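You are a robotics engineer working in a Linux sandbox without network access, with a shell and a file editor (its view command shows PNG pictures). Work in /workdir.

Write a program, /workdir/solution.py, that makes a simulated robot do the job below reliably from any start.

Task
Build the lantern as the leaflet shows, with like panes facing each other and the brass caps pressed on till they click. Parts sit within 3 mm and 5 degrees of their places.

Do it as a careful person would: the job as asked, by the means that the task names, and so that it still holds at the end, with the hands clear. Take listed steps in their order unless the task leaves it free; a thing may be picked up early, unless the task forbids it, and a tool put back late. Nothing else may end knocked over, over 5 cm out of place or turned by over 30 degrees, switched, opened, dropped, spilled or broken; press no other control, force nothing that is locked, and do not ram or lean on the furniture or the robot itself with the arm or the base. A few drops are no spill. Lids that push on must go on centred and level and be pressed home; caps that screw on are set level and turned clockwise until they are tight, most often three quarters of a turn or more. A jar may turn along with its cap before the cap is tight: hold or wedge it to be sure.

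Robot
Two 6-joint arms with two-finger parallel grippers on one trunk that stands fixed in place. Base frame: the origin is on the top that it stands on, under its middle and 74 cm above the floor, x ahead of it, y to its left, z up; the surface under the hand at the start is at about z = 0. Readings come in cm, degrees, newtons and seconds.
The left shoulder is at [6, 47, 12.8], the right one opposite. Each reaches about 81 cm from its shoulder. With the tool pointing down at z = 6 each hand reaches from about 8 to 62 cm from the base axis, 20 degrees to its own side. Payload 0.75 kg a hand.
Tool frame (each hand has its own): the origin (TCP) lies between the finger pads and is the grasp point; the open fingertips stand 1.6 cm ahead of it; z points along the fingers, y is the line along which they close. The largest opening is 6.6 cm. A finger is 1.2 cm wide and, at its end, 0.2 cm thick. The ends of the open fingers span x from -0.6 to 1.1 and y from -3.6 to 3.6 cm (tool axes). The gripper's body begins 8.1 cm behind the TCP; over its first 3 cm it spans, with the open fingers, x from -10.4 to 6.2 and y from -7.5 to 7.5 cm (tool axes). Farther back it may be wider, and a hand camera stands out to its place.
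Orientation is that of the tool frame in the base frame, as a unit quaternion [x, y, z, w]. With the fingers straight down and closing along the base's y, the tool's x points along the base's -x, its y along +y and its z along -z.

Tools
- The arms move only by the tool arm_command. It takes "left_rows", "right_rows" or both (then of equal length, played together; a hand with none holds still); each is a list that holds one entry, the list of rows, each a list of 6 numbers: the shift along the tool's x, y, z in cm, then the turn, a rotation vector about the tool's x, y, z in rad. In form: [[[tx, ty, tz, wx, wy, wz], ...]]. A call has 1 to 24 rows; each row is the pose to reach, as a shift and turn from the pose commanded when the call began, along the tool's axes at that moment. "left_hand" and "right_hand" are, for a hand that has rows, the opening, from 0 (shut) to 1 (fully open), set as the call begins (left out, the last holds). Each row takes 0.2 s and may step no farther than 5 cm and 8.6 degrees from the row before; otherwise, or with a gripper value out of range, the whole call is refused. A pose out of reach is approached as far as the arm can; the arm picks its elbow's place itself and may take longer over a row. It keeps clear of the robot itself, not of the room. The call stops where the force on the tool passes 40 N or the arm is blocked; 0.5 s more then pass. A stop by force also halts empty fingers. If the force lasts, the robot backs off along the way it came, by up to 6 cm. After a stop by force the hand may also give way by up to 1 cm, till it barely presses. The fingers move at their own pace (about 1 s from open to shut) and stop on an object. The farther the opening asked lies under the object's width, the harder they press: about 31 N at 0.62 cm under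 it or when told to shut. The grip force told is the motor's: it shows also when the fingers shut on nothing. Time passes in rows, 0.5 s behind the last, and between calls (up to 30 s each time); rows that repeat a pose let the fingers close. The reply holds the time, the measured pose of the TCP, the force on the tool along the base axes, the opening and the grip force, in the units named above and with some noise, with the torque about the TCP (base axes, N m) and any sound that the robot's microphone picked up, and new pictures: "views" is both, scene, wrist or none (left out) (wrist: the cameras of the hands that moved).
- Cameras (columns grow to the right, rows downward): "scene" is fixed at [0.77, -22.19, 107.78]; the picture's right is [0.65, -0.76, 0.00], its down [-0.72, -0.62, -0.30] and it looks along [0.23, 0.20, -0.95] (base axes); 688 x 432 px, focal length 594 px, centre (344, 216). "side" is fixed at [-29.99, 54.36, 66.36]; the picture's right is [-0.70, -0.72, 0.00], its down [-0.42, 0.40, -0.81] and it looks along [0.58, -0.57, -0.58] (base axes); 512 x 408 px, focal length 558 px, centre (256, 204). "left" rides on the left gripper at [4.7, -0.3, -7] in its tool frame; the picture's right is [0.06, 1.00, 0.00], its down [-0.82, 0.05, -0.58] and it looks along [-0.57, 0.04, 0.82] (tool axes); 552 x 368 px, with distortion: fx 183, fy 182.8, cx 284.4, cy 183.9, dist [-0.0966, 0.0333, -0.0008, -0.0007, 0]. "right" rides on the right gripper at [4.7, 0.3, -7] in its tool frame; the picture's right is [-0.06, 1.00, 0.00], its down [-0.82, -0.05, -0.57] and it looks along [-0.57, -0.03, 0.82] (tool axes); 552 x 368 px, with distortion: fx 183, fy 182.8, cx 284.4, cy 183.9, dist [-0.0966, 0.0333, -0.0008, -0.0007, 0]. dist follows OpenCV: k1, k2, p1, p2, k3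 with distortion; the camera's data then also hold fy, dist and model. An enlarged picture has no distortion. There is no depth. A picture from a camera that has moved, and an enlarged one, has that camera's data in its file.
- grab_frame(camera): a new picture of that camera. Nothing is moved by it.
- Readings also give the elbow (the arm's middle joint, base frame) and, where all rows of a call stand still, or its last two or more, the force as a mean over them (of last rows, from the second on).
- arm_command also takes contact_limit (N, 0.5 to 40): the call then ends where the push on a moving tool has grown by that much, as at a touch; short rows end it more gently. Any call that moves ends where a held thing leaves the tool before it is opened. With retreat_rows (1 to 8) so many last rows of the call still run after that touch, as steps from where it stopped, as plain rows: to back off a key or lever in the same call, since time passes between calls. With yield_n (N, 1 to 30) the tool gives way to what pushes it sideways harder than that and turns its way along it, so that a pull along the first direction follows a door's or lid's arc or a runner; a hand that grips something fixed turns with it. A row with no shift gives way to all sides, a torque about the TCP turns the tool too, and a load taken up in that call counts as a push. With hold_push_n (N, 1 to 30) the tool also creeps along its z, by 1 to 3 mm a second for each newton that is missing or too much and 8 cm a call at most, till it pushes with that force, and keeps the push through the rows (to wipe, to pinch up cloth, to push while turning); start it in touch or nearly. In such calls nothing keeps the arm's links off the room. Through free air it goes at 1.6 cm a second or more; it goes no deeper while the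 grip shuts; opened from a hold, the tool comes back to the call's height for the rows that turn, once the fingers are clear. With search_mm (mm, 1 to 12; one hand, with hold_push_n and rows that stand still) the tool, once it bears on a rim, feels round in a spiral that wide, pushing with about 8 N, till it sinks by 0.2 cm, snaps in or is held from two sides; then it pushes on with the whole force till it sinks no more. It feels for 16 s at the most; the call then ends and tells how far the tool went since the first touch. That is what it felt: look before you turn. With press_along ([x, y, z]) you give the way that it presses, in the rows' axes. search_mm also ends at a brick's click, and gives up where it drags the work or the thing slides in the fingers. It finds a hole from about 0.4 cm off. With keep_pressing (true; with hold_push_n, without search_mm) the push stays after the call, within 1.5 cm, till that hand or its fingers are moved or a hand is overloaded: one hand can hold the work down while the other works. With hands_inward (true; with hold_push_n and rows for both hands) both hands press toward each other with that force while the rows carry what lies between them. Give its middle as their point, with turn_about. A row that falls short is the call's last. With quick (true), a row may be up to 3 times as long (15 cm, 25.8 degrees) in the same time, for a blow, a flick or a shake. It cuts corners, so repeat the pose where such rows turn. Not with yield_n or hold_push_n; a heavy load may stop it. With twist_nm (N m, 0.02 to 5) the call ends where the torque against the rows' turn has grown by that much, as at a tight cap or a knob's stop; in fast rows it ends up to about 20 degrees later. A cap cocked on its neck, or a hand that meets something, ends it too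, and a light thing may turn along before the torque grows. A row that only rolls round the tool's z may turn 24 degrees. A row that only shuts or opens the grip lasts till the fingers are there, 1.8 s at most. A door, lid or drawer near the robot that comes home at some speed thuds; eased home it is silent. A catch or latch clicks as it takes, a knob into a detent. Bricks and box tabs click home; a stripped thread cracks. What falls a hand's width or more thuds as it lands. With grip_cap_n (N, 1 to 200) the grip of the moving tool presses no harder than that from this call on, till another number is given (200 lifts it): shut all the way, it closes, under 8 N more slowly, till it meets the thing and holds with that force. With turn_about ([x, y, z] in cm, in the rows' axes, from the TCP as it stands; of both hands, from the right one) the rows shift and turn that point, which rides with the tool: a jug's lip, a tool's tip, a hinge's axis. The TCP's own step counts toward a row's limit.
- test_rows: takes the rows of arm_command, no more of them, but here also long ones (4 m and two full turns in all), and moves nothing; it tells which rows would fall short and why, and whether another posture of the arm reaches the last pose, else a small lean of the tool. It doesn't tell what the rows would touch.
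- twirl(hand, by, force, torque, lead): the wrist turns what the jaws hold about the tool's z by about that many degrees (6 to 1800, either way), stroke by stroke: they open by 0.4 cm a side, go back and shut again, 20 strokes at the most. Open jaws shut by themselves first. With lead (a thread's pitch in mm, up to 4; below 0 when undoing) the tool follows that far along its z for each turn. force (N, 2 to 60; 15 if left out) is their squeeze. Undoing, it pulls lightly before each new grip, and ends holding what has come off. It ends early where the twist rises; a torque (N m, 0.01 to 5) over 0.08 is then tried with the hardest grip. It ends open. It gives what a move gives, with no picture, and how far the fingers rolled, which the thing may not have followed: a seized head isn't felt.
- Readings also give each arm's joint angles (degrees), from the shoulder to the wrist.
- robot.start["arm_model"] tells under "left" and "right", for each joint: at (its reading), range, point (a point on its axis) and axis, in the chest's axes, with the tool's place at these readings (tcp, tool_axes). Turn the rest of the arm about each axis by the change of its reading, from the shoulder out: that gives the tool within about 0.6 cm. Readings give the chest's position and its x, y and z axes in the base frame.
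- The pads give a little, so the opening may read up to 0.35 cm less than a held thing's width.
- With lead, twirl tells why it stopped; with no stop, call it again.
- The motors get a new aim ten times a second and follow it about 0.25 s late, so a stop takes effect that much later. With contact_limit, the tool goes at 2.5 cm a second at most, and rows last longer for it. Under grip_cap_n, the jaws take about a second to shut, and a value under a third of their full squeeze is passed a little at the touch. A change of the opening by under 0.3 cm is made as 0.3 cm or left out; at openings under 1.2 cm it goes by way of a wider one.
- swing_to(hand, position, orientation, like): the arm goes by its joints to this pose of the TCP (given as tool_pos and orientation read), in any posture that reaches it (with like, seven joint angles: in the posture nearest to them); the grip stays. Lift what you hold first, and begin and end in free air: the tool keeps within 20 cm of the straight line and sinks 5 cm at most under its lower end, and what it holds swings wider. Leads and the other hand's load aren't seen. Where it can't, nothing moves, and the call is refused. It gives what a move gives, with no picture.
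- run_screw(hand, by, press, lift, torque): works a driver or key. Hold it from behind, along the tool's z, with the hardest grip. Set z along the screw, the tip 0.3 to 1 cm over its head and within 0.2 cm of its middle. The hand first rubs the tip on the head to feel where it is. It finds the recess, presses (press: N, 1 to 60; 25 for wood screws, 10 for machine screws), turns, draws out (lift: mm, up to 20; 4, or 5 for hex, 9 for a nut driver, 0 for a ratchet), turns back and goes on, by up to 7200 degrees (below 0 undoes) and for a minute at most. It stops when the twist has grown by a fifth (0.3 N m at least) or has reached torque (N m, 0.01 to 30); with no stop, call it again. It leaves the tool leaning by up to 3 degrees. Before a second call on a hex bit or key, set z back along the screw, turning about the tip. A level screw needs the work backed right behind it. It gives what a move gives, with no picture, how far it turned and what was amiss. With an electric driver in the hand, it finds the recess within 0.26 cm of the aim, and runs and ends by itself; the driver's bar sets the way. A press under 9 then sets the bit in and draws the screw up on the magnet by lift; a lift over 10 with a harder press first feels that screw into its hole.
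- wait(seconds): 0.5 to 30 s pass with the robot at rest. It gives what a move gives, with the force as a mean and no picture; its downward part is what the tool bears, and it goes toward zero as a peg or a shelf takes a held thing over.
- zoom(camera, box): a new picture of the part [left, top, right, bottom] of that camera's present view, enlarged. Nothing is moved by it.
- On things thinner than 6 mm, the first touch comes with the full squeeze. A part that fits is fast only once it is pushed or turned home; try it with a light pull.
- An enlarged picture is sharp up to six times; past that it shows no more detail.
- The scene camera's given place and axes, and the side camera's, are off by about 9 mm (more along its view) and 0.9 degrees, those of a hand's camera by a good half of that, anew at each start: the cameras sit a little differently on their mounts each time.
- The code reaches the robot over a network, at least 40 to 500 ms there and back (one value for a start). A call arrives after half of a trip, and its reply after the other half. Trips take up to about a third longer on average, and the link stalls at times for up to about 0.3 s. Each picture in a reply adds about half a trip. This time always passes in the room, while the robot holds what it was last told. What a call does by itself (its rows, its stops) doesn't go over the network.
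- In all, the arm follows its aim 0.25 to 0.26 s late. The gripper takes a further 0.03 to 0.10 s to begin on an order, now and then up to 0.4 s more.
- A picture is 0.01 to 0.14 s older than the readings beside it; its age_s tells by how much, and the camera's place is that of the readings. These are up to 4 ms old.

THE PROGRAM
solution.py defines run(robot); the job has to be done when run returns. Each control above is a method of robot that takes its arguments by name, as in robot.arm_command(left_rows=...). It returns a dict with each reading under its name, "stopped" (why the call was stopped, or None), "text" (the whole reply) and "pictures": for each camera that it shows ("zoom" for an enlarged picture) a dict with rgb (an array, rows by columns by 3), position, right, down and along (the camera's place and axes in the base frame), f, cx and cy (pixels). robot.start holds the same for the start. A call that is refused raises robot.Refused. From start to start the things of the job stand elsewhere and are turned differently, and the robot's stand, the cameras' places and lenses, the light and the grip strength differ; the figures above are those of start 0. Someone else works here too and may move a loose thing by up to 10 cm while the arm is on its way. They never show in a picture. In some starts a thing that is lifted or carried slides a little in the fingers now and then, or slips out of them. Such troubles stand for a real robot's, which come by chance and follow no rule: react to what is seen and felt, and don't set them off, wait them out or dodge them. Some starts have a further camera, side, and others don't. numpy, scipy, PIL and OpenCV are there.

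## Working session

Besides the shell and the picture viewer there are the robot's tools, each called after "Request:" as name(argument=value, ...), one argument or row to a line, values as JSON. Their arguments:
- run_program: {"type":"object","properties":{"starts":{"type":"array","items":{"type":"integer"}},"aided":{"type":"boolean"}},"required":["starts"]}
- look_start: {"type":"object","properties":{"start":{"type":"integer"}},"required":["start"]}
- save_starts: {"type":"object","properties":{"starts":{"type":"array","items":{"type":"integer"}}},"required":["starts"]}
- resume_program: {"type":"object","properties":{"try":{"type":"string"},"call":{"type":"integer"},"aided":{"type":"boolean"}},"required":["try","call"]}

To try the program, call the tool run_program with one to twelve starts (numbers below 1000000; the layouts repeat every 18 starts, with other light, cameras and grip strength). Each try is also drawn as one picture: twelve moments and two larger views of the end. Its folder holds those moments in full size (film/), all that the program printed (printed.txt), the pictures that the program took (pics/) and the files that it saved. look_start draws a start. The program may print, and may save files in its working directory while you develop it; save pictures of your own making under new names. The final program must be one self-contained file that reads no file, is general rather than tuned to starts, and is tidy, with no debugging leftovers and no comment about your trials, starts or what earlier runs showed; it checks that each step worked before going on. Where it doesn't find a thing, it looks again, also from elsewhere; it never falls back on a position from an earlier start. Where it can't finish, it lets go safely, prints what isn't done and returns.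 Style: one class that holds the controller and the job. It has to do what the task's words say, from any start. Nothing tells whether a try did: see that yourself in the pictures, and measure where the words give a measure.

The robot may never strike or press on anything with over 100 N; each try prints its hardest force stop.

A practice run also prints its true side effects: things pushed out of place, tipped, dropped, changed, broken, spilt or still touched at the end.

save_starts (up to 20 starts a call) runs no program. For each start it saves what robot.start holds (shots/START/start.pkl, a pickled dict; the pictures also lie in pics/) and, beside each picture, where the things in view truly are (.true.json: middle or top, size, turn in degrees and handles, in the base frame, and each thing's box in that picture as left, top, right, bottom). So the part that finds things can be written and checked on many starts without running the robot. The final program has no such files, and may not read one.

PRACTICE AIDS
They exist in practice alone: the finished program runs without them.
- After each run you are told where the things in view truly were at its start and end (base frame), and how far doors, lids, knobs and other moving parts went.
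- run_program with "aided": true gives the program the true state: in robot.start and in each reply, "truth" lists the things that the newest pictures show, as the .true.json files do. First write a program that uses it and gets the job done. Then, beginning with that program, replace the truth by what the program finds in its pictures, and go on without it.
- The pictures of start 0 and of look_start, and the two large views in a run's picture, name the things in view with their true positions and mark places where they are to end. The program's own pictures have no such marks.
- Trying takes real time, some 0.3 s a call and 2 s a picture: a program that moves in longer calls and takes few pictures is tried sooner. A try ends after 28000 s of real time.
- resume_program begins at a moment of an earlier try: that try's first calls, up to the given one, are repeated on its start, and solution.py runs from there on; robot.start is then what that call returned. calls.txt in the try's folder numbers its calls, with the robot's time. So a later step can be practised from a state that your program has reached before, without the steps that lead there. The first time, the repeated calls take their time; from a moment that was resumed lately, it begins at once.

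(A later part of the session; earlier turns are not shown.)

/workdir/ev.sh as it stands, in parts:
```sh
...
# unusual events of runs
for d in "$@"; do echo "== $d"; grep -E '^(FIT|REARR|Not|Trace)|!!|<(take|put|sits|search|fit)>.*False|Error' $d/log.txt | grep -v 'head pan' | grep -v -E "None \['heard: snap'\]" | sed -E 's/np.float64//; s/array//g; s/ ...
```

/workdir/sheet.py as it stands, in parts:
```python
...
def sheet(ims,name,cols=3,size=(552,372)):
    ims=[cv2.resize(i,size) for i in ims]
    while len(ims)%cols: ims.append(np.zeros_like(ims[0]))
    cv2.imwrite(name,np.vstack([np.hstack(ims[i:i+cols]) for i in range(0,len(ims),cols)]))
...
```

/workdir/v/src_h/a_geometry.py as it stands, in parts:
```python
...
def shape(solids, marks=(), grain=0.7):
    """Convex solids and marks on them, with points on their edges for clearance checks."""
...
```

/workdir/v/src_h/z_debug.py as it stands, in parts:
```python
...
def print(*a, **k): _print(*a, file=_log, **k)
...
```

Request:
run_program(
  starts=[276,277,278,279,280,281,282,283,284,285,286,287],
)

```text
start 276: the program ran to its end; ended at 1186 s after 600 calls; force stops 0; side effects: none; picture: runs/047_start276/film.png
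truly, at the start (base frame, cm): battery candle middle [28.3, 6.3, 4.4], turned 30.0 degrees; grooved post middle [42.0, 28.0, 8.8], turned -90.0 degrees; grooved post middle [42.0, 21.5, 8.8], turned -90.0 degrees; grooved post middle [42.0, 15.0, 8.8], turned -90.0 degrees; grooved post middle [42.0, 8.5, 8.8], turned -90.0 degrees; orange resin pane middle [41.0, -24.5, 6.6], turned 0.0 degrees; teal resin pane middle [41.0, -30.7, 6.6], turned 0.0 degrees; orange resin pane middle [41.0, -36.9, 6.6], turned 0.0 degrees; teal resin pane middle [41.0, -43.1, 6.6], turned 0.0 degrees; lantern top frame middle [28.0, 20.0, 3.0], turned -90.0 degrees; lantern lid middle [28.9, -39.8, 3.5], turned -56.0 degrees; brass cap middle [47.6, -39.4, 2.4], turned -97.0 degrees; brass cap middle [17.4, -5.2, 1.0], turned -121.0 degrees; brass cap middle [44.4, -5.0, 2.4], turned 99.0 degrees; brass cap middle [23.0, -13.3, 2.4], turned 17.0 degrees; lantern base middle [33.5, -8.0, 2.9], turned -90.0 degrees
truly, at the end (base frame, cm): battery candle middle [33.6, -7.9, 5.5], turned 150.0 degrees; grooved post middle [38.5, -13.0, 9.8], turned 90.0 degrees; grooved post middle [28.5, -3.0, 9.8], turned -90.0 degrees; grooved post middle [38.5, -3.0, 9.8], turned 180.0 degrees; grooved post middle [28.5, -13.0, 9.8], turned 0.0 degrees; orange resin pane middle [33.6, -2.9, 9.4], turned 0.0 degrees; teal resin pane middle [38.6, -7.9, 9.4], turned 90.0 degrees; orange resin pane middle [33.6, -12.9, 9.4], turned 0.0 degrees; teal resin pane middle [28.5, -7.9, 9.4], turned 90.0 degrees; lantern top frame middle [33.5, -7.9, 15.4], turned 90.0 degrees; lantern lid middle [33.5, -7.8, 17.4], turned 126.0 degrees; brass cap middle [38.5, -3.0, 17.1], turned 98.0 degrees; brass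 cap middle [28.5, -13.0, 17.1], turned 122.0 degrees; brass cap middle [38.5, -13.0, 17.1], turned 107.0 degrees; brass cap middle [28.5, -3.0, 17.1], turned 66.0 degrees; red t-shirt middle [61.7, 32.7, 3.1], its own corners (two of the hem, then the upper outer ends) [[69.5, 33.4, 0.1], [62.3, 32.4, 0.1], [56.7, 42.8, 0.1], [67.1, 25.2, 0.1]], the middle of its top edge [53.3, 35.1, 0.5], 20% lying open
The lantern is built.

start 277: the program ran to its end; ended at 1130 s after 559 calls; force stops 0; side effects: none; picture: runs/047_start277/film.png
truly, at the start (base frame, cm): battery candle middle [9.8, -0.8, 3.0], turned 45.0 degrees; grooved post middle [37.0, 28.0, 8.8], turned -90.0 degrees; grooved post middle [37.0, 21.5, 8.8], turned -90.0 degrees; grooved post middle [37.0, 15.0, 8.8], turned -90.0 degrees; grooved post middle [37.0, 8.5, 8.8], turned -90.0 degrees; orange resin pane middle [36.0, -24.5, 6.6], turned 0.0 degrees; teal resin pane middle [36.0, -30.7, 6.6], turned 0.0 degrees; orange resin pane middle [36.0, -36.9, 6.6], turned 0.0 degrees; teal resin pane middle [36.0, -43.1, 6.6], turned 0.0 degrees; lantern top frame middle [23.0, 20.0, 3.0], turned -90.0 degrees; lantern lid middle [38.9, -49.7, 3.0], turned 168.0 degrees; brass cap middle [39.1, -20.9, 2.4], turned 59.0 degrees; brass cap middle [17.6, -33.6, 2.4], turned 125.0 degrees; brass cap middle [9.7, -30.3, 1.0], turned 112.0 degrees; brass cap middle [11.2, -35.4, 1.0], turned 148.0 degrees; lantern base middle [28.5, -8.0, 2.9], turned -90.0 degrees
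truly, at the end (base frame, cm): battery candle middle [28.5, -8.0, 5.5], turned 89.0 degrees; grooved post middle [23.5, -13.0, 9.8], turned 0.0 degrees; grooved post middle [23.5, -3.0, 9.8], turned -90.0 degrees; grooved post middle [33.6, -2.9, 9.8], turned -180.0 degrees; grooved post middle [33.5, -13.0, 9.8], turned 90.0 degrees; orange resin pane middle [28.5, -3.0, 9.4], turned 0.0 degrees; teal resin pane middle [33.6, -7.9, 9.4], turned 90.0 degrees; orange resin pane middle [28.6, -12.9, 9.4], turned 0.0 degrees; teal resin pane middle [23.5, -8.0, 9.4], turned 90.0 degrees; lantern top frame middle [28.5, -8.0, 15.4], turned -180.0 degrees; lantern lid middle [28.6, -7.9, 17.4], turned -11.0 degrees; brass cap middle [33.5, -13.0, 17.1], turned 135.0 degrees; brass cap middle [23.5, -3.0, 17.1], turned 171.0 degrees; brass cap middle [23.5, -13.0, 17.1], turned 51.0 degrees; brass cap middle [33.6, -2.9, 17.1], turned -121.0 degrees; teal pen blank middle [60.5, 54.0, 1.0], turned 90.0 degrees
The lantern is built.

start 278: the program ran to its end; ended at 881 s after 508 calls; force stops 0; side effects: none; picture: runs/047_start278/film.png
truly, at the start (base frame, cm): battery candle middle [14.2, -16.1, 4.4], turned -111.0 degrees; grooved post middle [37.0, 28.0, 8.8], turned -90.0 degrees; grooved post middle [37.0, 21.5, 8.8], turned -90.0 degrees; grooved post middle [37.0, 15.0, 8.8], turned -90.0 degrees; grooved post middle [37.0, 8.5, 8.8], turned -90.0 degrees; orange resin pane middle [36.0, -24.5, 6.6], turned 0.0 degrees; teal resin pane middle [36.0, -30.7, 6.6], turned 0.0 degrees; orange resin pane middle [36.0, -36.9, 6.6], turned 0.0 degrees; teal resin pane middle [36.0, -43.1, 6.6], turned 0.0 degrees; lantern top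 frame middle [23.0, 20.0, 3.0], turned -90.0 degrees; lantern lid middle [11.8, -33.3, 2.9], turned -169.0 degrees; brass cap middle [45.6, -36.3, 1.0], turned 120.0 degrees; brass cap middle [29.0, -32.7, 2.4], turned -44.0 degrees; brass cap middle [29.4, 10.7, 2.4], turned -47.0 degrees; brass cap middle [17.9, -9.8, 2.4], turned -1.0 degrees; lantern base middle [28.5, -8.0, 2.9], turned -90.0 degrees
truly, at the end (base frame, cm): battery candle middle [28.5, -8.0, 5.5], turned -109.0 degrees; grooved post middle [23.5, -13.0, 9.8], turned 1.0 degrees; grooved post middle [23.5, -3.0, 9.8], turned -90.0 degrees; grooved post middle [33.5, -3.0, 9.8], turned -180.0 degrees; grooved post middle [33.5, -13.0, 9.8], turned 90.0 degrees; orange resin pane middle [28.5, -3.0, 9.4], turned 0.0 degrees; teal resin pane middle [33.5, -8.0, 9.4], turned 90.0 degrees; orange resin pane middle [28.6, -13.0, 9.4], turned 0.0 degrees; teal resin pane middle [23.5, -8.0, 9.4], turned 90.0 degrees; lantern top frame middle [28.5, -8.0, 15.4], turned 90.0 degrees; lantern lid middle [28.5, -8.0, 17.4], turned 45.0 degrees; brass cap middle [33.5, -13.0, 17.1], turned 164.0 degrees; brass cap middle [23.5, -13.0, 17.1], turned 152.0 degrees; brass cap middle [23.5, -3.0, 17.1], turned 59.0 degrees; brass cap middle [33.5, -3.0, 17.1], turned -16.0 degrees; red t-shirt middle [56.7, 32.7, 3.1], its own corners (two of the hem, then the upper outer ends) [[64.5, 33.4, 0.1], [57.3, 32.4, 0.1], [51.7, 42.8, 0.1], [62.1, 25.2, 0.1]], the middle of its top edge [48.3, 35.1, 0.5], 20% lying open
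The lantern is built.

start 279: the program ran to its end; ended at 1268 s after 614 calls; force stops 0; side effects: none; picture: runs/047_start279/film.png
truly, at the start (base frame, cm): battery candle middle [10.1, 3.4, 3.0], turned -49.0 degrees; grooved post middle [37.0, 33.0, 8.8], turned -90.0 degrees; grooved post middle [37.0, 26.5, 8.8], turned -90.0 degrees; grooved post middle [37.0, 20.0, 8.8], turned -90.0 degrees; grooved post middle [37.0, 13.5, 8.8], turned -90.0 degrees; orange resin pane middle [36.0, -19.5, 6.6], turned 0.0 degrees; teal resin pane middle [36.0, -25.7, 6.6], turned 0.0 degrees; orange resin pane middle [36.0, -31.9, 6.6], turned 0.0 degrees; teal resin pane middle [36.0, -38.1, 6.6], turned 0.0 degrees; lantern top frame middle [23.0, 25.0, 3.0], turned -90.0 degrees; lantern lid middle [24.5, -37.9, 3.5], turned -144.0 degrees; brass cap middle [22.0, -22.6, 2.4], turned 14.0 degrees; brass cap middle [12.2, -17.5, 1.0], turned -13.0 degrees; brass cap middle [18.0, -0.9, 2.4], turned 6.0 degrees; brass cap middle [36.2, -44.8, 1.0], turned 125.0 degrees; lantern base middle [28.5, -3.0, 2.9], turned -90.0 degrees
truly, at the end (base frame, cm): battery candle middle [28.5, -3.0, 5.5], turned -26.0 degrees; grooved post middle [23.5, 2.0, 9.8], turned -90.0 degrees; grooved post middle [33.5, 2.0, 9.8], turned 180.0 degrees; grooved post middle [33.5, -8.0, 9.8], turned 90.0 degrees; grooved post middle [23.5, -8.0, 9.8], turned 1.0 degrees; orange resin pane middle [28.5, 2.0, 9.4], turned 0.0 degrees; teal resin pane middle [33.5, -3.0, 9.4], turned 90.0 degrees; orange resin pane middle [28.6, -8.0, 9.4], turned 0.0 degrees; teal resin pane middle [23.5, -3.0, 9.4], turned 90.0 degrees; lantern top frame middle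 [28.5, -2.9, 15.4], turned 90.0 degrees; lantern lid middle [28.5, -2.9, 17.4], turned -154.0 degrees; brass cap middle [23.5, 2.0, 17.1], turned -150.0 degrees; brass cap middle [23.5, -8.0, 17.1], turned 76.0 degrees; brass cap middle [33.5, 2.0, 17.1], turned -28.0 degrees; brass cap middle [33.5, -8.0, 17.1], turned 155.0 degrees; red t-shirt middle [56.7, 37.7, 3.1], its own corners (two of the hem, then the upper outer ends) [[64.5, 38.4, 0.1], [57.3, 37.4, 0.1], [51.6, 47.8, 0.1], [62.1, 30.2, 0.1]], the middle of its top edge [48.3, 40.1, 0.5], 20% lying open
The cap is not in its place yet.
The lantern is built.

start 280: the program ran to its end; ended at 903 s after 521 calls; force stops 0; side effects: none; picture: runs/047_start280/film.png
truly, at the start (base frame, cm): battery candle middle [27.9, 13.6, 4.4], turned 134.0 degrees; grooved post middle [37.0, 33.0, 8.8], turned -90.0 degrees; grooved post middle [37.0, 26.5, 8.8], turned -90.0 degrees; grooved post middle [37.0, 20.0, 8.8], turned -90.0 degrees; grooved post middle [37.0, 13.5, 8.8], turned -90.0 degrees; orange resin pane middle [36.0, -19.5, 6.6], turned 0.0 degrees; teal resin pane middle [36.0, -25.7, 6.6], turned 0.0 degrees; orange resin pane middle [36.0, -31.9, 6.6], turned 0.0 degrees; teal resin pane middle [36.0, -38.1, 6.6], turned 0.0 degrees; lantern top frame middle [23.0, 25.0, 3.0], turned -90.0 degrees; lantern lid middle [11.1, -31.5, 2.8], turned 86.0 degrees; brass cap middle [39.1, 5.6, 2.4], turned 177.0 degrees; brass cap middle [9.1, -18.8, 0.9], turned -79.0 degrees; brass cap middle [21.0, -42.2, 2.4], turned 147.0 degrees; brass cap middle [46.3, -26.7, 1.0], turned -75.0 degrees; lantern base middle [28.5, -3.0, 2.9], turned -90.0 degrees
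truly, at the end (base frame, cm): battery candle middle [28.5, -3.0, 5.5], turned -135.0 degrees; grooved post middle [33.5, -8.0, 9.8], turned 90.0 degrees; grooved post middle [23.5, 2.0, 9.8], turned -90.0 degrees; grooved post middle [33.5, 2.0, 9.8], turned -180.0 degrees; grooved post middle [23.5, -8.0, 9.8], turned 0.0 degrees; orange resin pane middle [28.5, 2.0, 9.4], turned 0.0 degrees; teal resin pane middle [33.6, -2.9, 9.4], turned 90.0 degrees; orange resin pane middle [28.5, -7.9, 9.4], turned 0.0 degrees; teal resin pane middle [23.5, -3.0, 9.4], turned 90.0 degrees; lantern top frame middle [28.5, -3.0, 15.4], turned -180.0 degrees; lantern lid middle [28.5, -2.9, 17.4], turned 163.0 degrees; brass cap middle [23.5, 2.0, 17.1], turned -171.0 degrees; brass cap middle [33.5, 2.0, 17.1], turned 92.0 degrees; brass cap middle [33.5, -8.0, 17.1], turned 164.0 degrees; brass cap middle [23.5, -8.0, 17.1], turned -155.0 degrees; red t-shirt middle [56.7, 37.7, 3.1], its own corners (two of the hem, then the upper outer ends) [[64.5, 38.4, 0.1], [57.3, 37.4, 0.1], [51.6, 47.8, 0.1], [62.1, 30.2, 0.1]], the middle of its top edge [48.3, 40.1, 0.5], 20% lying open
The lantern is built.

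start 281: the program ran to its end; ended at 867 s after 514 calls; force stops 0; side effects: none; picture: runs/047_start281/film.png
truly, at the start (base frame, cm): battery candle middle [21.6, -2.1, 4.4], turned -149.0 degrees; grooved post middle [42.0, 33.0, 8.8], turned -90.0 degrees; grooved post middle [42.0, 26.5, 8.8], turned -90.0 degrees; grooved post middle [42.0, 20.0, 8.8], turned -90.0 degrees; grooved post middle [42.0, 13.5, 8.8], turned -90.0 degrees; orange resin pane middle [41.0, -19.5, 6.6], turned 0.0 degrees; teal resin pane middle [41.0, -25.7, 6.6], turned 0.0 degrees; orange resin pane middle [41.0, -31.9, 6.6], turned 0.0 degrees; teal resin pane middle [41.0, -38.1, 6.6], turned 0.0 degrees; lantern top frame middle [28.0, 25.0, 3.0], turned -90.0 degrees; lantern lid middle [13.6, -14.6, 2.1], turned 97.0 degrees; brass cap middle [45.7, -45.0, 1.0], turned -135.0 degrees; brass cap middle [33.8, -30.6, 2.4], turned 173.0 degrees; brass cap middle [36.3, -13.1, 2.5], turned -127.0 degrees; brass cap middle [49.5, -32.0, 1.0], turned -111.0 degrees; lantern base middle [33.5, -3.0, 2.9], turned -90.0 degrees
truly, at the end (base frame, cm): battery candle middle [33.5, -3.0, 5.5], turned -116.0 degrees; grooved post middle [28.5, 2.0, 9.8], turned -90.0 degrees; grooved post middle [38.5, -8.0, 9.8], turned 89.0 degrees; grooved post middle [28.5, -8.0, 9.8], turned 0.0 degrees; grooved post middle [38.5, 2.0, 9.8], turned -180.0 degrees; orange resin pane middle [33.5, 2.0, 9.4], turned 0.0 degrees; teal resin pane middle [38.5, -3.0, 9.4], turned 90.0 degrees; orange resin pane middle [33.4, -8.0, 9.4], turned 0.0 degrees; teal resin pane middle [28.4, -3.0, 9.4], turned 90.0 degrees; lantern top frame middle [33.5, -3.0, 15.4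], turned 1.0 degrees; lantern lid middle [33.5, -2.9, 17.4], turned -113.0 degrees; brass cap middle [38.5, -8.0, 17.1], turned 0.0 degrees; brass cap middle [28.5, 2.0, 17.1], turned -150.0 degrees; brass cap middle [38.5, 2.0, 17.1], turned -124.0 degrees; brass cap middle [28.5, -8.0, 17.1], turned -49.0 degrees; red t-shirt middle [61.8, 37.7, 3.1], its own corners (two of the hem, then the upper outer ends) [[69.5, 38.4, 0.1], [62.3, 37.4, 0.1], [56.7, 47.8, 0.1], [67.2, 30.2, 0.1]], the middle of its top edge [53.3, 40.1, 0.5], 20% lying open
The lantern is built.

start 282: the program ran to its end; ended at 947 s after 516 calls; force stops 0; side effects: none; picture: runs/047_start282/film.png
truly, at the start (base frame, cm): battery candle middle [17.4, 4.7, 4.5], turned 93.0 degrees; grooved post middle [37.0, 33.0, 8.8], turned -90.0 degrees; grooved post middle [37.0, 26.5, 8.8], turned -90.0 degrees; grooved post middle [37.0, 20.0, 8.8], turned -90.0 degrees; grooved post middle [37.0, 13.5, 8.8], turned -90.0 degrees; orange resin pane middle [36.0, -19.5, 6.6], turned 0.0 degrees; teal resin pane middle [36.0, -25.7, 6.6], turned 0.0 degrees; orange resin pane middle [36.0, -31.9, 6.6], turned 0.0 degrees; teal resin pane middle [36.0, -38.1, 6.6], turned 0.0 degrees; lantern top frame middle [23.0, 25.0, 3.0], turned -90.0 degrees; lantern lid middle [9.4, -18.4, 2.1], turned -169.0 degrees; brass cap middle [27.0, -31.9, 2.4], turned -27.0 degrees; brass cap middle [28.1, -25.2, 2.4], turned 178.0 degrees; brass cap middle [11.4, -2.3, 1.0], turned -123.0 degrees; brass cap middle [25.4, -47.6, 0.9], turned 168.0 degrees; lantern base middle [28.5, -3.0, 2.9], turned -90.0 degrees
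truly, at the end (base frame, cm): battery candle middle [28.5, -2.9, 5.5], turned 141.0 degrees; grooved post middle [23.5, 2.0, 9.8], turned -90.0 degrees; grooved post middle [33.5, 2.0, 9.8], turned -180.0 degrees; grooved post middle [33.5, -8.0, 9.8], turned 90.0 degrees; grooved post middle [23.5, -8.0, 9.8], turned 1.0 degrees; orange resin pane middle [28.4, 2.0, 9.4], turned 0.0 degrees; teal resin pane middle [33.5, -2.9, 9.4], turned 90.0 degrees; orange resin pane middle [28.5, -8.0, 9.4], turned 0.0 degrees; teal resin pane middle [23.5, -2.9, 9.4], turned 90.0 degrees; lantern top frame middle [28.5, -2.9, 15.4], turned 90.0 degrees; lantern lid middle [28.5, -2.9, 17.4], turned -170.0 degrees; brass cap middle [23.5, -8.0, 17.1], turned 80.0 degrees; brass cap middle [33.5, -8.0, 17.1], turned 58.0 degrees; brass cap middle [23.5, 2.0, 17.1], turned 15.0 degrees; brass cap middle [33.5, 2.0, 17.1], turned -134.0 degrees; red t-shirt middle [56.8, 37.7, 3.1], its own corners (two of the hem, then the upper outer ends) [[64.5, 38.4, 0.1], [57.3, 37.4, 0.1], [51.7, 47.8, 0.1], [62.2, 30.2, 0.1]], the middle of its top edge [48.3, 40.1, 0.5], 20% lying open
The lantern is built.

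start 283: the program ran to its end; ended at 1262 s after 693 calls; force stops 0; side effects: none; picture: runs/047_start283/film.png
truly, at the start (base frame, cm): battery candle middle [15.1, -7.8, 3.0], turned -64.0 degrees; grooved post middle [42.0, 28.0, 8.8], turned -90.0 degrees; grooved post middle [42.0, 21.5, 8.8], turned -90.0 degrees; grooved post middle [42.0, 15.0, 8.8], turned -90.0 degrees; grooved post middle [42.0, 8.5, 8.8], turned -90.0 degrees; orange resin pane middle [41.0, -24.5, 6.6], turned 0.0 degrees; teal resin pane middle [41.0, -30.7, 6.6], turned 0.0 degrees; orange resin pane middle [41.0, -36.9, 6.6], turned 0.0 degrees; teal resin pane middle [41.0, -43.1, 6.6], turned 0.0 degrees; lantern top frame middle [28.0, 20.0, 3.0], turned -90.0 degrees; lantern lid middle [26.1, -43.4, 3.5], turned -106.0 degrees; brass cap middle [26.3, 4.7, 2.4], turned 80.0 degrees; brass cap middle [23.7, -6.6, 2.5], turned -40.0 degrees; brass cap middle [13.5, -32.0, 0.9], turned 86.0 degrees; brass cap middle [50.0, -44.5, 1.0], turned -168.0 degrees; lantern base middle [33.5, -8.0, 2.9], turned -90.0 degrees
truly, at the end (base frame, cm): battery candle middle [33.5, -8.0, 5.5], turned -45.0 degrees; grooved post middle [38.5, -13.0, 9.8], turned 90.0 degrees; grooved post middle [28.5, -13.0, 9.8], turned -1.0 degrees; grooved post middle [28.5, -3.0, 9.8], turned -90.0 degrees; grooved post middle [38.5, -3.0, 9.8], turned 180.0 degrees; orange resin pane middle [33.5, -3.0, 9.4], turned 0.0 degrees; teal resin pane middle [38.5, -7.9, 9.4], turned 90.0 degrees; orange resin pane middle [33.5, -13.0, 9.4], turned 0.0 degrees; teal resin pane middle [28.5, -7.9, 9.4], turned 90.0 degrees; lantern top frame middle [33.5, -8.0, 15.4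], turned 90.0 degrees; lantern lid middle [33.6, -8.0, 17.4], turned -41.0 degrees; brass cap middle [28.5, -3.0, 17.1], turned 78.0 degrees; brass cap middle [28.5, -13.0, 17.1], turned -6.0 degrees; brass cap middle [38.5, -3.0, 17.1], turned -67.0 degrees; brass cap middle [38.5, -13.0, 17.1], turned -48.0 degrees; red t-shirt middle [61.7, 32.7, 3.1], its own corners (two of the hem, then the upper outer ends) [[69.5, 33.4, 0.1], [62.3, 32.4, 0.1], [56.7, 42.8, 0.1], [67.1, 25.2, 0.1]], the middle of its top edge [53.3, 35.1, 0.5], 20% lying open
The lantern is built.

start 284: the program ran to its end; ended at 989 s after 585 calls; force stops 0; side effects: none; picture: runs/047_start284/film.png
truly, at the start (base frame, cm): battery candle middle [19.7, -5.1, 3.0], turned -178.0 degrees; grooved post middle [47.0, 33.0, 8.8], turned -90.0 degrees; grooved post middle [47.0, 26.5, 8.8], turned -90.0 degrees; grooved post middle [47.0, 20.0, 8.8], turned -90.0 degrees; grooved post middle [47.0, 13.5, 8.8], turned -90.0 degrees; orange resin pane middle [46.0, -19.5, 6.6], turned 0.0 degrees; teal resin pane middle [46.0, -25.7, 6.6], turned 0.0 degrees; orange resin pane middle [46.0, -31.9, 6.6], turned 0.0 degrees; teal resin pane middle [46.0, -38.1, 6.6], turned 0.0 degrees; lantern top frame middle [33.0, 25.0, 3.0], turned -90.0 degrees; lantern lid middle [25.9, -37.1, 3.5], turned -127.0 degrees; brass cap middle [19.4, -13.0, 1.0], turned 88.0 degrees; brass cap middle [45.2, -45.4, 1.0], turned 60.0 degrees; brass cap middle [21.0, -26.2, 1.0], turned 5.0 degrees; brass cap middle [23.1, -12.0, 1.0], turned 177.0 degrees; lantern base middle [38.5, -3.0, 2.9], turned -90.0 degrees
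truly, at the end (base frame, cm): battery candle middle [38.6, -2.9, 5.5], turned -174.0 degrees; grooved post middle [43.5, -8.0, 9.8], turned 90.0 degrees; grooved post middle [33.5, -8.0, 9.8], turned 0.0 degrees; grooved post middle [33.5, 2.0, 9.8], turned -90.0 degrees; grooved post middle [43.5, 2.0, 9.8], turned -180.0 degrees; orange resin pane middle [38.6, 2.0, 9.4], turned 0.0 degrees; teal resin pane middle [43.5, -3.0, 9.4], turned 90.0 degrees; orange resin pane middle [38.6, -8.0, 9.4], turned 0.0 degrees; teal resin pane middle [33.5, -2.9, 9.4], turned 90.0 degrees; lantern top frame middle [38.5, -3.0, 15.4], turned 90.0 degrees; lantern lid middle [38.5, -3.0, 17.4], turned 102.0 degrees; brass cap middle [43.5, 2.0, 17.1], turned 115.0 degrees; brass cap middle [33.5, -8.0, 17.1], turned 180.0 degrees; brass cap middle [33.5, 2.0, 17.1], turned -86.0 degrees; brass cap middle [43.5, -8.0, 17.1], turned -96.0 degrees; red t-shirt middle [66.7, 37.7, 3.1], its own corners (two of the hem, then the upper outer ends) [[74.5, 38.4, 0.1], [67.3, 37.4, 0.1], [61.6, 47.8, 0.1], [72.1, 30.2, 0.1]], the middle of its top edge [58.3, 40.1, 0.5], 20% lying open
The lantern is built.

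start 285: the program ran to its end; ended at 890 s after 534 calls; force stops 0; side effects: none; picture: runs/047_start285/film.png
truly, at the start (base frame, cm): battery candle middle [29.7, 12.2, 4.4], turned 36.0 degrees; grooved post middle [37.0, 33.0, 8.8], turned -90.0 degrees; grooved post middle [37.0, 26.5, 8.8], turned -90.0 degrees; grooved post middle [37.0, 20.0, 8.8], turned -90.0 degrees; grooved post middle [37.0, 13.5, 8.8], turned -90.0 degrees; orange resin pane middle [36.0, -19.5, 6.6], turned 0.0 degrees; teal resin pane middle [36.0, -25.7, 6.6], turned 0.0 degrees; orange resin pane middle [36.0, -31.9, 6.6], turned 0.0 degrees; teal resin pane middle [36.0, -38.1, 6.6], turned 0.0 degrees; lantern top frame middle [23.0, 25.0, 3.0], turned -90.0 degrees; lantern lid middle [31.9, -46.3, 2.4], turned 117.0 degrees; brass cap middle [17.3, -37.7, 2.4], turned 56.0 degrees; brass cap middle [28.9, -27.4, 2.4], turned -22.0 degrees; brass cap middle [24.9, -26.3, 2.4], turned -22.0 degrees; lantern base middle [28.5, -3.0, 2.9], turned -90.0 degrees; lantern parts board middle [28.5, -3.0, 1.6], turned -90.0 degrees
truly, at the end (base frame, cm): battery candle middle [28.6, -3.1, 5.5], turned -11.0 degrees; grooved post middle [23.5, 2.0, 9.8], turned -90.0 degrees; grooved post middle [33.5, -8.0, 9.8], turned 89.0 degrees; grooved post middle [33.5, 2.0, 9.8], turned -180.0 degrees; grooved post middle [23.5, -8.0, 9.8], turned 0.0 degrees; orange resin pane middle [28.6, 2.0, 9.4], turned 1.0 degrees; teal resin pane middle [33.5, -2.9, 9.4], turned 90.0 degrees; orange resin pane middle [28.4, -8.0, 9.4], turned 0.0 degrees; teal resin pane middle [23.5, -3.1, 9.4], turned 89.0 degrees; lantern top frame middle [28.5, -3.0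, 15.4], turned 90.0 degrees; lantern lid middle [28.5, -3.1, 17.4], turned -64.0 degrees; brass cap middle [23.5, 2.0, 17.1], turned 10.0 degrees; brass cap middle [33.5, 2.0, 17.1], turned -170.0 degrees; brass cap middle [23.5, -8.0, 17.1], turned -6.0 degrees; brass cap middle [33.5, -8.0, 17.1], turned -5.0 degrees; red t-shirt middle [56.8, 37.7, 3.1], its own corners (two of the hem, then the upper outer ends) [[64.5, 38.4, 0.1], [57.3, 37.4, 0.1], [51.7, 47.8, 0.1], [62.2, 30.2, 0.1]], the middle of its top edge [48.3, 40.1, 0.5], 20% lying open
The lantern is built.

start 286: the program ran to its end; ended at 1073 s after 588 calls; force stops 0; side effects: none; picture: runs/047_start286/film.png
truly, at the start (base frame, cm): battery candle middle [30.2, -21.1, 4.4], turned -48.0 degrees; grooved post middle [47.0, 33.0, 8.8], turned -90.0 degrees; grooved post middle [47.0, 26.5, 8.8], turned -90.0 degrees; grooved post middle [47.0, 20.0, 8.8], turned -90.0 degrees; grooved post middle [47.0, 13.5, 8.8], turned -90.0 degrees; orange resin pane middle [46.0, -19.5, 6.6], turned 0.0 degrees; teal resin pane middle [46.0, -25.7, 6.6], turned 0.0 degrees; orange resin pane middle [46.0, -31.9, 6.6], turned 0.0 degrees; teal resin pane middle [46.0, -38.1, 6.6], turned 0.0 degrees; lantern top frame middle [33.0, 25.0, 3.0], turned -90.0 degrees; lantern lid middle [22.9, -37.8, 3.2], turned -103.0 degrees; brass cap middle [24.4, -20.9, 2.4], turned 78.0 degrees; brass cap middle [49.4, -48.5, 0.9], turned 1.0 degrees; brass cap middle [28.5, -3.6, 2.5], turned -45.0 degrees; brass cap middle [41.5, 10.1, 2.4], turned -42.0 degrees; lantern base middle [38.5, -3.0, 2.9], turned -90.0 degrees
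truly, at the end (base frame, cm): battery candle middle [38.6, -3.0, 5.5], turned -50.0 degrees; grooved post middle [43.5, -8.0, 9.8], turned 91.0 degrees; grooved post middle [33.5, -8.1, 9.8], turned 0.0 degrees; grooved post middle [33.5, 2.0, 9.8], turned -89.0 degrees; grooved post middle [43.5, 2.0, 9.8], turned -180.0 degrees; orange resin pane middle [38.6, 2.0, 9.4], turned 0.0 degrees; teal resin pane middle [43.5, -3.0, 9.4], turned 90.0 degrees; orange resin pane middle [38.5, -8.1, 9.4], turned 0.0 degrees; teal resin pane middle [33.6, -3.1, 9.4], turned 90.0 degrees; lantern top frame middle [38.5, -3.0, 15.4], turned 90.0 degrees; lantern lid middle [38.4, -3.0, 17.4], turned 134.0 degrees; brass cap middle [33.5, -8.1, 17.1], turned -14.0 degrees; brass cap middle [43.5, -8.0, 17.1], turned 5.0 degrees; brass cap middle [43.5, 2.0, 17.1], turned -57.0 degrees; brass cap middle [33.5, 2.0, 17.1], turned -39.0 degrees; red t-shirt middle [66.8, 37.7, 3.1], its own corners (two of the hem, then the upper outer ends) [[74.5, 38.4, 0.1], [67.3, 37.4, 0.1], [61.7, 47.8, 0.1], [72.2, 30.2, 0.1]], the middle of its top edge [58.3, 40.1, 0.5], 20% lying open
The cap is no longer where it was seen.
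The cap is not in its place yet.
The lantern is built.

start 287: the program ran to its end; ended at 1526 s after 684 calls; force stops 0; side effects: none; picture: runs/047_start287/film.png
truly, at the start (base frame, cm): battery candle middle [53.0, 17.0, 2.0], turned 93.0 degrees; grooved post middle [42.0, 28.0, 8.8], turned -90.0 degrees; grooved post middle [42.0, 21.5, 8.8], turned -90.0 degrees; grooved post middle [42.0, 15.0, 8.8], turned -90.0 degrees; grooved post middle [42.0, 8.5, 8.8], turned -90.0 degrees; orange resin pane middle [41.0, -24.5, 6.6], turned 0.0 degrees; teal resin pane middle [41.0, -30.7, 6.6], turned 0.0 degrees; orange resin pane middle [41.0, -36.9, 6.6], turned 0.0 degrees; teal resin pane middle [41.0, -43.1, 6.6], turned 0.0 degrees; lantern top frame middle [28.0, 20.0, 3.0], turned -90.0 degrees; lantern lid middle [23.5, -44.0, 3.5], turned 167.0 degrees; brass cap middle [47.4, -4.8, 2.4], turned 162.0 degrees; brass cap middle [28.9, 2.2, 2.5], turned 88.0 degrees; brass cap middle [18.0, -28.0, 0.9], turned -89.0 degrees; brass cap middle [44.7, -11.9, 2.4], turned 14.0 degrees; lantern base middle [33.5, -8.0, 2.9], turned -90.0 degrees
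truly, at the end (base frame, cm): battery candle middle [33.5, -8.0, 5.5], turned 152.0 degrees; grooved post middle [38.5, -13.0, 9.8], turned 90.0 degrees; grooved post middle [28.5, -3.0, 9.8], turned -90.0 degrees; grooved post middle [38.5, -3.0, 9.8], turned 179.0 degrees; grooved post middle [28.5, -13.0, 9.8], turned 0.0 degrees; orange resin pane middle [33.5, -3.0, 9.4], turned 0.0 degrees; teal resin pane middle [38.5, -8.0, 9.4], turned 90.0 degrees; orange resin pane middle [33.5, -13.0, 9.4], turned 0.0 degrees; teal resin pane middle [28.5, -8.0, 9.4], turned 89.0 degrees; lantern top frame middle [33.6, -8.0, 15.4], turned -180.0 degrees; lantern lid middle [33.6, -8.0, 17.4], turned -67.0 degrees; brass cap middle [38.5, -13.0, 17.1], turned 119.0 degrees; brass cap middle [38.5, -3.0, 17.1], turned 97.0 degrees; brass cap middle [28.5, -3.0, 17.1], turned 25.0 degrees; brass cap middle [28.5, -13.0, 17.1], turned 131.0 degrees; red t-shirt middle [61.8, 32.7, 3.1], its own corners (two of the hem, then the upper outer ends) [[69.5, 33.4, 0.1], [62.3, 32.4, 0.1], [56.7, 42.8, 0.1], [67.2, 25.2, 0.1]], the middle of its top edge [53.3, 35.1, 0.5], 20% lying open
The cap is no longer where it was seen.
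The lantern is built.
```

```bash
cd /workdir; cmp solution.py runs/047_start279/solution.py && echo same; ls runs/047_start279/pics | wc -l; ls runs/047_start279/pics | sed -n '1,12p'; head -5 runs/047_start279/calls.txt; for r in runs/046_* runs/047_*; do echo $r $(grep -c swing_to $r/calls.txt) $(ls $r/pics/*.png 2>/dev/null | wc -l) $(awk '{ $1="";$2="";$3="";$4=""; print}' $r/calls.txt | sort -u | wc -l); done; cat runs/047_start279/pics/$(ls runs/047_start279/pics | grep json | tail -1) | head -c 900
```

```text
same
424
000_left.json
000_left.png
000_right.json
000_right.png
000_scene.json
000_scene.png
000_side.json
000_side.png
008_zoom.json
008_zoom.png
012_zoom.json
012_zoom.png
1 2.1 s swing_to
2 3.3 s swing_to
3 7.2 s arm_command
4 11.8 s arm_command
5 16.0 s arm_command
runs/046_start264 2 200 1
runs/046_start265 2 170 1
runs/046_start266 2 232 1
runs/046_start267 2 213 1
runs/046_start268 2 205 1
runs/046_start269 2 255 1
runs/046_start270 2 221 1
runs/046_start271 2 198 1
runs/046_start272 2 206 1
runs/046_start273 2 217 1
runs/046_start274 2 223 1
runs/046_start275 2 256 1
runs/047_start276 2 215 1
runs/047_start277 2 191 1
runs/047_start278 2 173 1
runs/047_start279 2 212 1
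runs/047_start280 2 203 1
runs/047_start281 2 180 1
runs/047_start282 2 186 1
runs/047_start283 2 264 1
runs/047_start284 2 223 1
runs/047_start285 2 188 1
runs/047_start286 2 214 1
runs/047_start287 2 245 1
{"position": [24.15, -1.09, 29.69], "right": [0.2605, 0.9636, -0.0604], "down": [0.7755, -0.1716, 0.6076], "along": [0.5752, -0.2051, -0.7919], "f": 207.6, "cx": 253.4, "cy": 225.0, "age_s": 0.098}
```

```bash
cd /workdir; cat > t49.py <<'EOF'
import sys,glob,cv2,numpy as np,os
run,a,b=sys.argv[1],int(sys.argv[2]),int(sys.argv[3])
T={int(l.split()[0]):l.split()[1] for l in open(run+'/calls.txt') if l[0].isdigit()}
fs=[f for f in sorted(glob.glob(run+'/pics/*.png')) if a<=int(os.path.basename(f)[:3])<=b]
W,H,C=176,140,9
out=np.zeros((H*((len(fs)+C-1)//C),W*C,3),np.uint8)
for k,f in enumerate(fs):
    im=cv2.imread(f); s=min(W/im.shape[1],H/im.shape[0]); im=cv2.resize(im,None,fx=s,fy=s,interpolation=cv2.INTER_AREA)[:H,:W]
    n=int(os.path.basename(f)[:3]); cv2.putText(im,'%d %s'%(n,T.get(n,'')),(2,11),0,0.4,(0,255,255),1)
    out[k//C*H:k//C*H+im.shape[0],k%C*W:k%C*W+im.shape[1]]=im
cv2.imwrite('/tmp/sheet.png',out); print(len(fs),out.shape)
EOF
python3 t49.py runs/047_start279 420 614
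```

```text
54 (840, 1584, 3)
```

View /tmp/sheet.png

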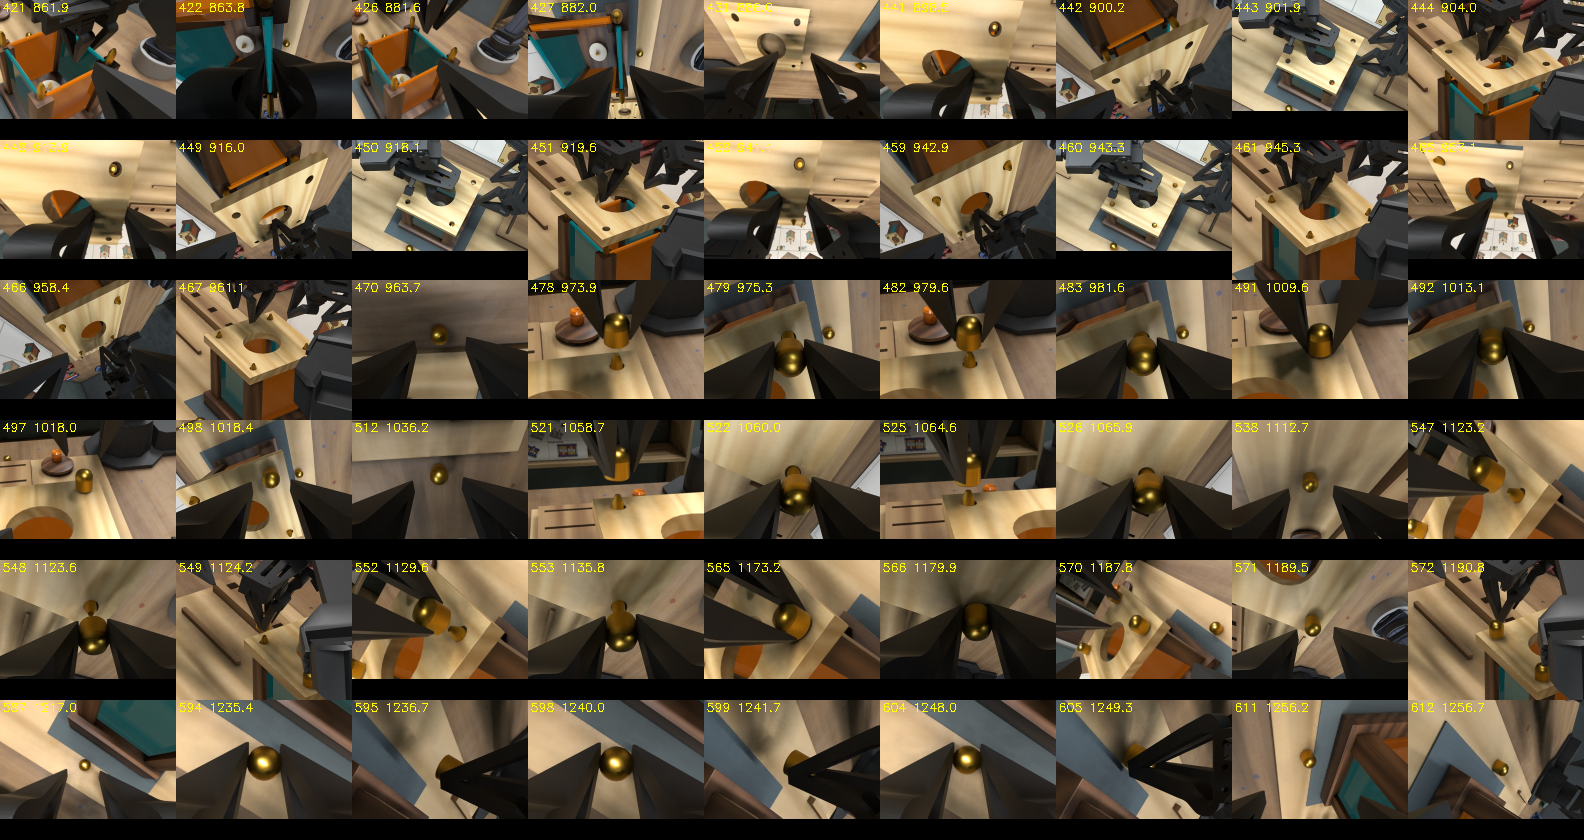

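```bash
cd /workdir; wc -l runs/047_start279/calls.txt; tail -3 runs/047_start279/calls.txt; ls runs/047_start279/pics/*.png | tail -3; python3 t49.py runs/047_start279 613 999
```

```text
614 runs/047_start279/calls.txt
612 1256.7 s zoom
613 1262.6 s arm_command
614 1268.0 s arm_command
runs/047_start279/pics/665_zoom.png
runs/047_start279/pics/669_zoom.png
runs/047_start279/pics/670_zoom.png
14 (280, 1584, 3)
```

View /tmp/sheet.png

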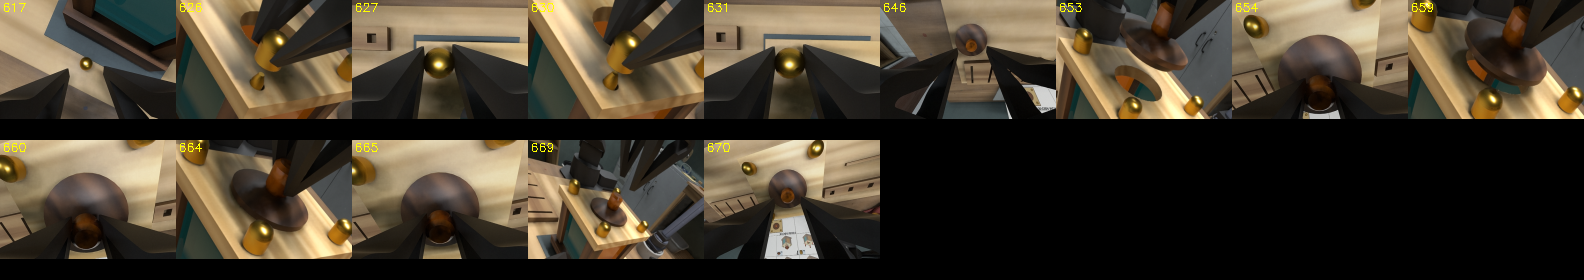

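```bash
cd /workdir; grep -E "^(FIT cap|ROOM|REARR)" runs/045_start261/log.txt runs/044_start243/log.txt | sed -E 's/np.float64//; s/array//g; s/ +/ /g' | cut -c1-170; sed -n 525,560p runs/047_start279/calls.txt | tr '\n' ';'; cat runs/047_start279/pics/587_zoom.json; echo;  cat runs/047_start279/pics/617_zoom.json; ls runs/045_start261/st
```

```text
runs/045_start261/log.txt:ROOM cap [-10.48 2.11 1.5 ] 2.5
runs/045_start261/log.txt:ROOM cap [-10.48 2.11 1.5 ] 2.5
runs/045_start261/log.txt:ROOM cap [-10.48 2.11 1.5 ] 2.5
runs/045_start261/log.txt:ROOM cap [-10.48 2.11 1.5 ] 2.5
runs/045_start261/log.txt:FIT cap [ -6.54 -19.61 1.48] ('right', (0.82), ([ 0., -0., -1.]), ([-0.51, 0.86, -0. ]))
runs/045_start261/log.txt:FIT cap [ 7.67 -41.78 0. ] ('right', (1.05), ([ 0., 0., -1.]), ([-0.02, -1. , -0. ]))
runs/045_start261/log.txt:FIT cap [-16.3 -14.63 0.17] ('right', (1.21), ([-0.26, 0.01, -0.97]), ([ 0.97, -0.02, -0.26]))
runs/045_start261/log.txt:FIT cap [-10.48 2.11 1.5 ] ('right', (2.46), ([ 0.39, 0.27, -0.88]), ([0.72, 0.5 , 0.47]))
runs/044_start243/log.txt:ROOM cap [-10.53 2.1 1.5 ] 2.39
runs/044_start243/log.txt:ROOM cap [-10.53 2.1 1.5 ] 2.39
runs/044_start243/log.txt:ROOM cap [-10.53 2.1 1.5 ] 2.39
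runs/044_start243/log.txt:ROOM cap [-10.53 2.1 1.5 ] 2.39
runs/044_start243/log.txt:FIT cap [ -6.52 -19.62 1.5 ] ('right', (0.8), ([-0., 0., -1.]), ([ 0.96, -0.27, -0. ]))
runs/044_start243/log.txt:FIT cap [ 7.71 -41.85 0.08] ('right', (0.79), ([ 0., 0., -1.]), ([-0.01, -1. , -0. ]))
runs/044_start243/log.txt:FIT cap [-16.31 -14.52 0.09] ('right', (1.2), ([ 0.25, 0.07, -0.97]), ([-0.93, -0.24, -0.26]))
runs/044_start243/log.txt:FIT cap [-10.53 2.1 1.5 ] ('left', (2.46), ([ 0.41, 0.23, -0.88]), ([0.77, 0.43, 0.47]))
runs/044_start243/log.txt:FIT cap [-10.55 2.01 1.44] ('right', (2.36), ([ 0.41, 0.23, -0.88]), ([0.77, 0.44, 0.47]))
525 1064.6 s arm_command;526 1065.9 s arm_command;527 1067.6 s arm_command;528 1069.3 s arm_command;529 1086.7 s arm_command;530 1092.4 s arm_command;531 1093.5 s arm_command;532 1093.9 s zoom;533 1095.9 s arm_command;534 1097.8 s arm_command;535 1099.7 s arm_command;536 1101.7 s arm_command;537 1107.0 s arm_command;538 1112.7 s arm_command;539 1113.1 s zoom;540 1113.6 s zoom;541 1115.6 s arm_command;542 1116.9 s arm_command;543 1117.3 s zoom;544 1117.8 s zoom;545 1119.5 s arm_command;546 1121.8 s arm_command;547 1123.2 s arm_command;548 1123.6 s zoom;549 1124.2 s zoom;550 1125.9 s arm_command;551 1127.5 s arm_command;552 1129.6 s arm_command;553 1135.8 s arm_command;554 1136.9 s arm_command;555 1137.2 s zoom;556 1138.2 s zoom;557 1148.7 s arm_command;558 1151.8 s arm_command;559 1160.9 s arm_command;560 1165.0 s arm_command;{"position": [16.59, -1.85, 14.17], "right": [0.4758, -0.8796, -0.0016], "down": [-0.8749, -0.4735, 0.1021], "along": [-0.0905, -0.0471, -0.9948], "f": 261.7, "cx": 256.2, "cy": 252.8, "age_s": 0.105}
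{"position": [16.85, -1.07, 14.75], "right": [0.4613, -0.8865, 0.0365], "down": [-0.8853, -0.4571, 0.0856], "along": [-0.0593, -0.0717, -0.9956], "f": 243.3, "cx": 260.1, "cy": 264.4, "age_s": 0.09}0069.pkl
0102.pkl
0154.pkl
0192.pkl
0225.pkl
0258.pkl
0294.pkl
0330.pkl
0364.pkl
0395.pkl
0433.pkl
0463.pkl
0496.pkl
0524.pkl
0552.pkl
0589.pkl
```

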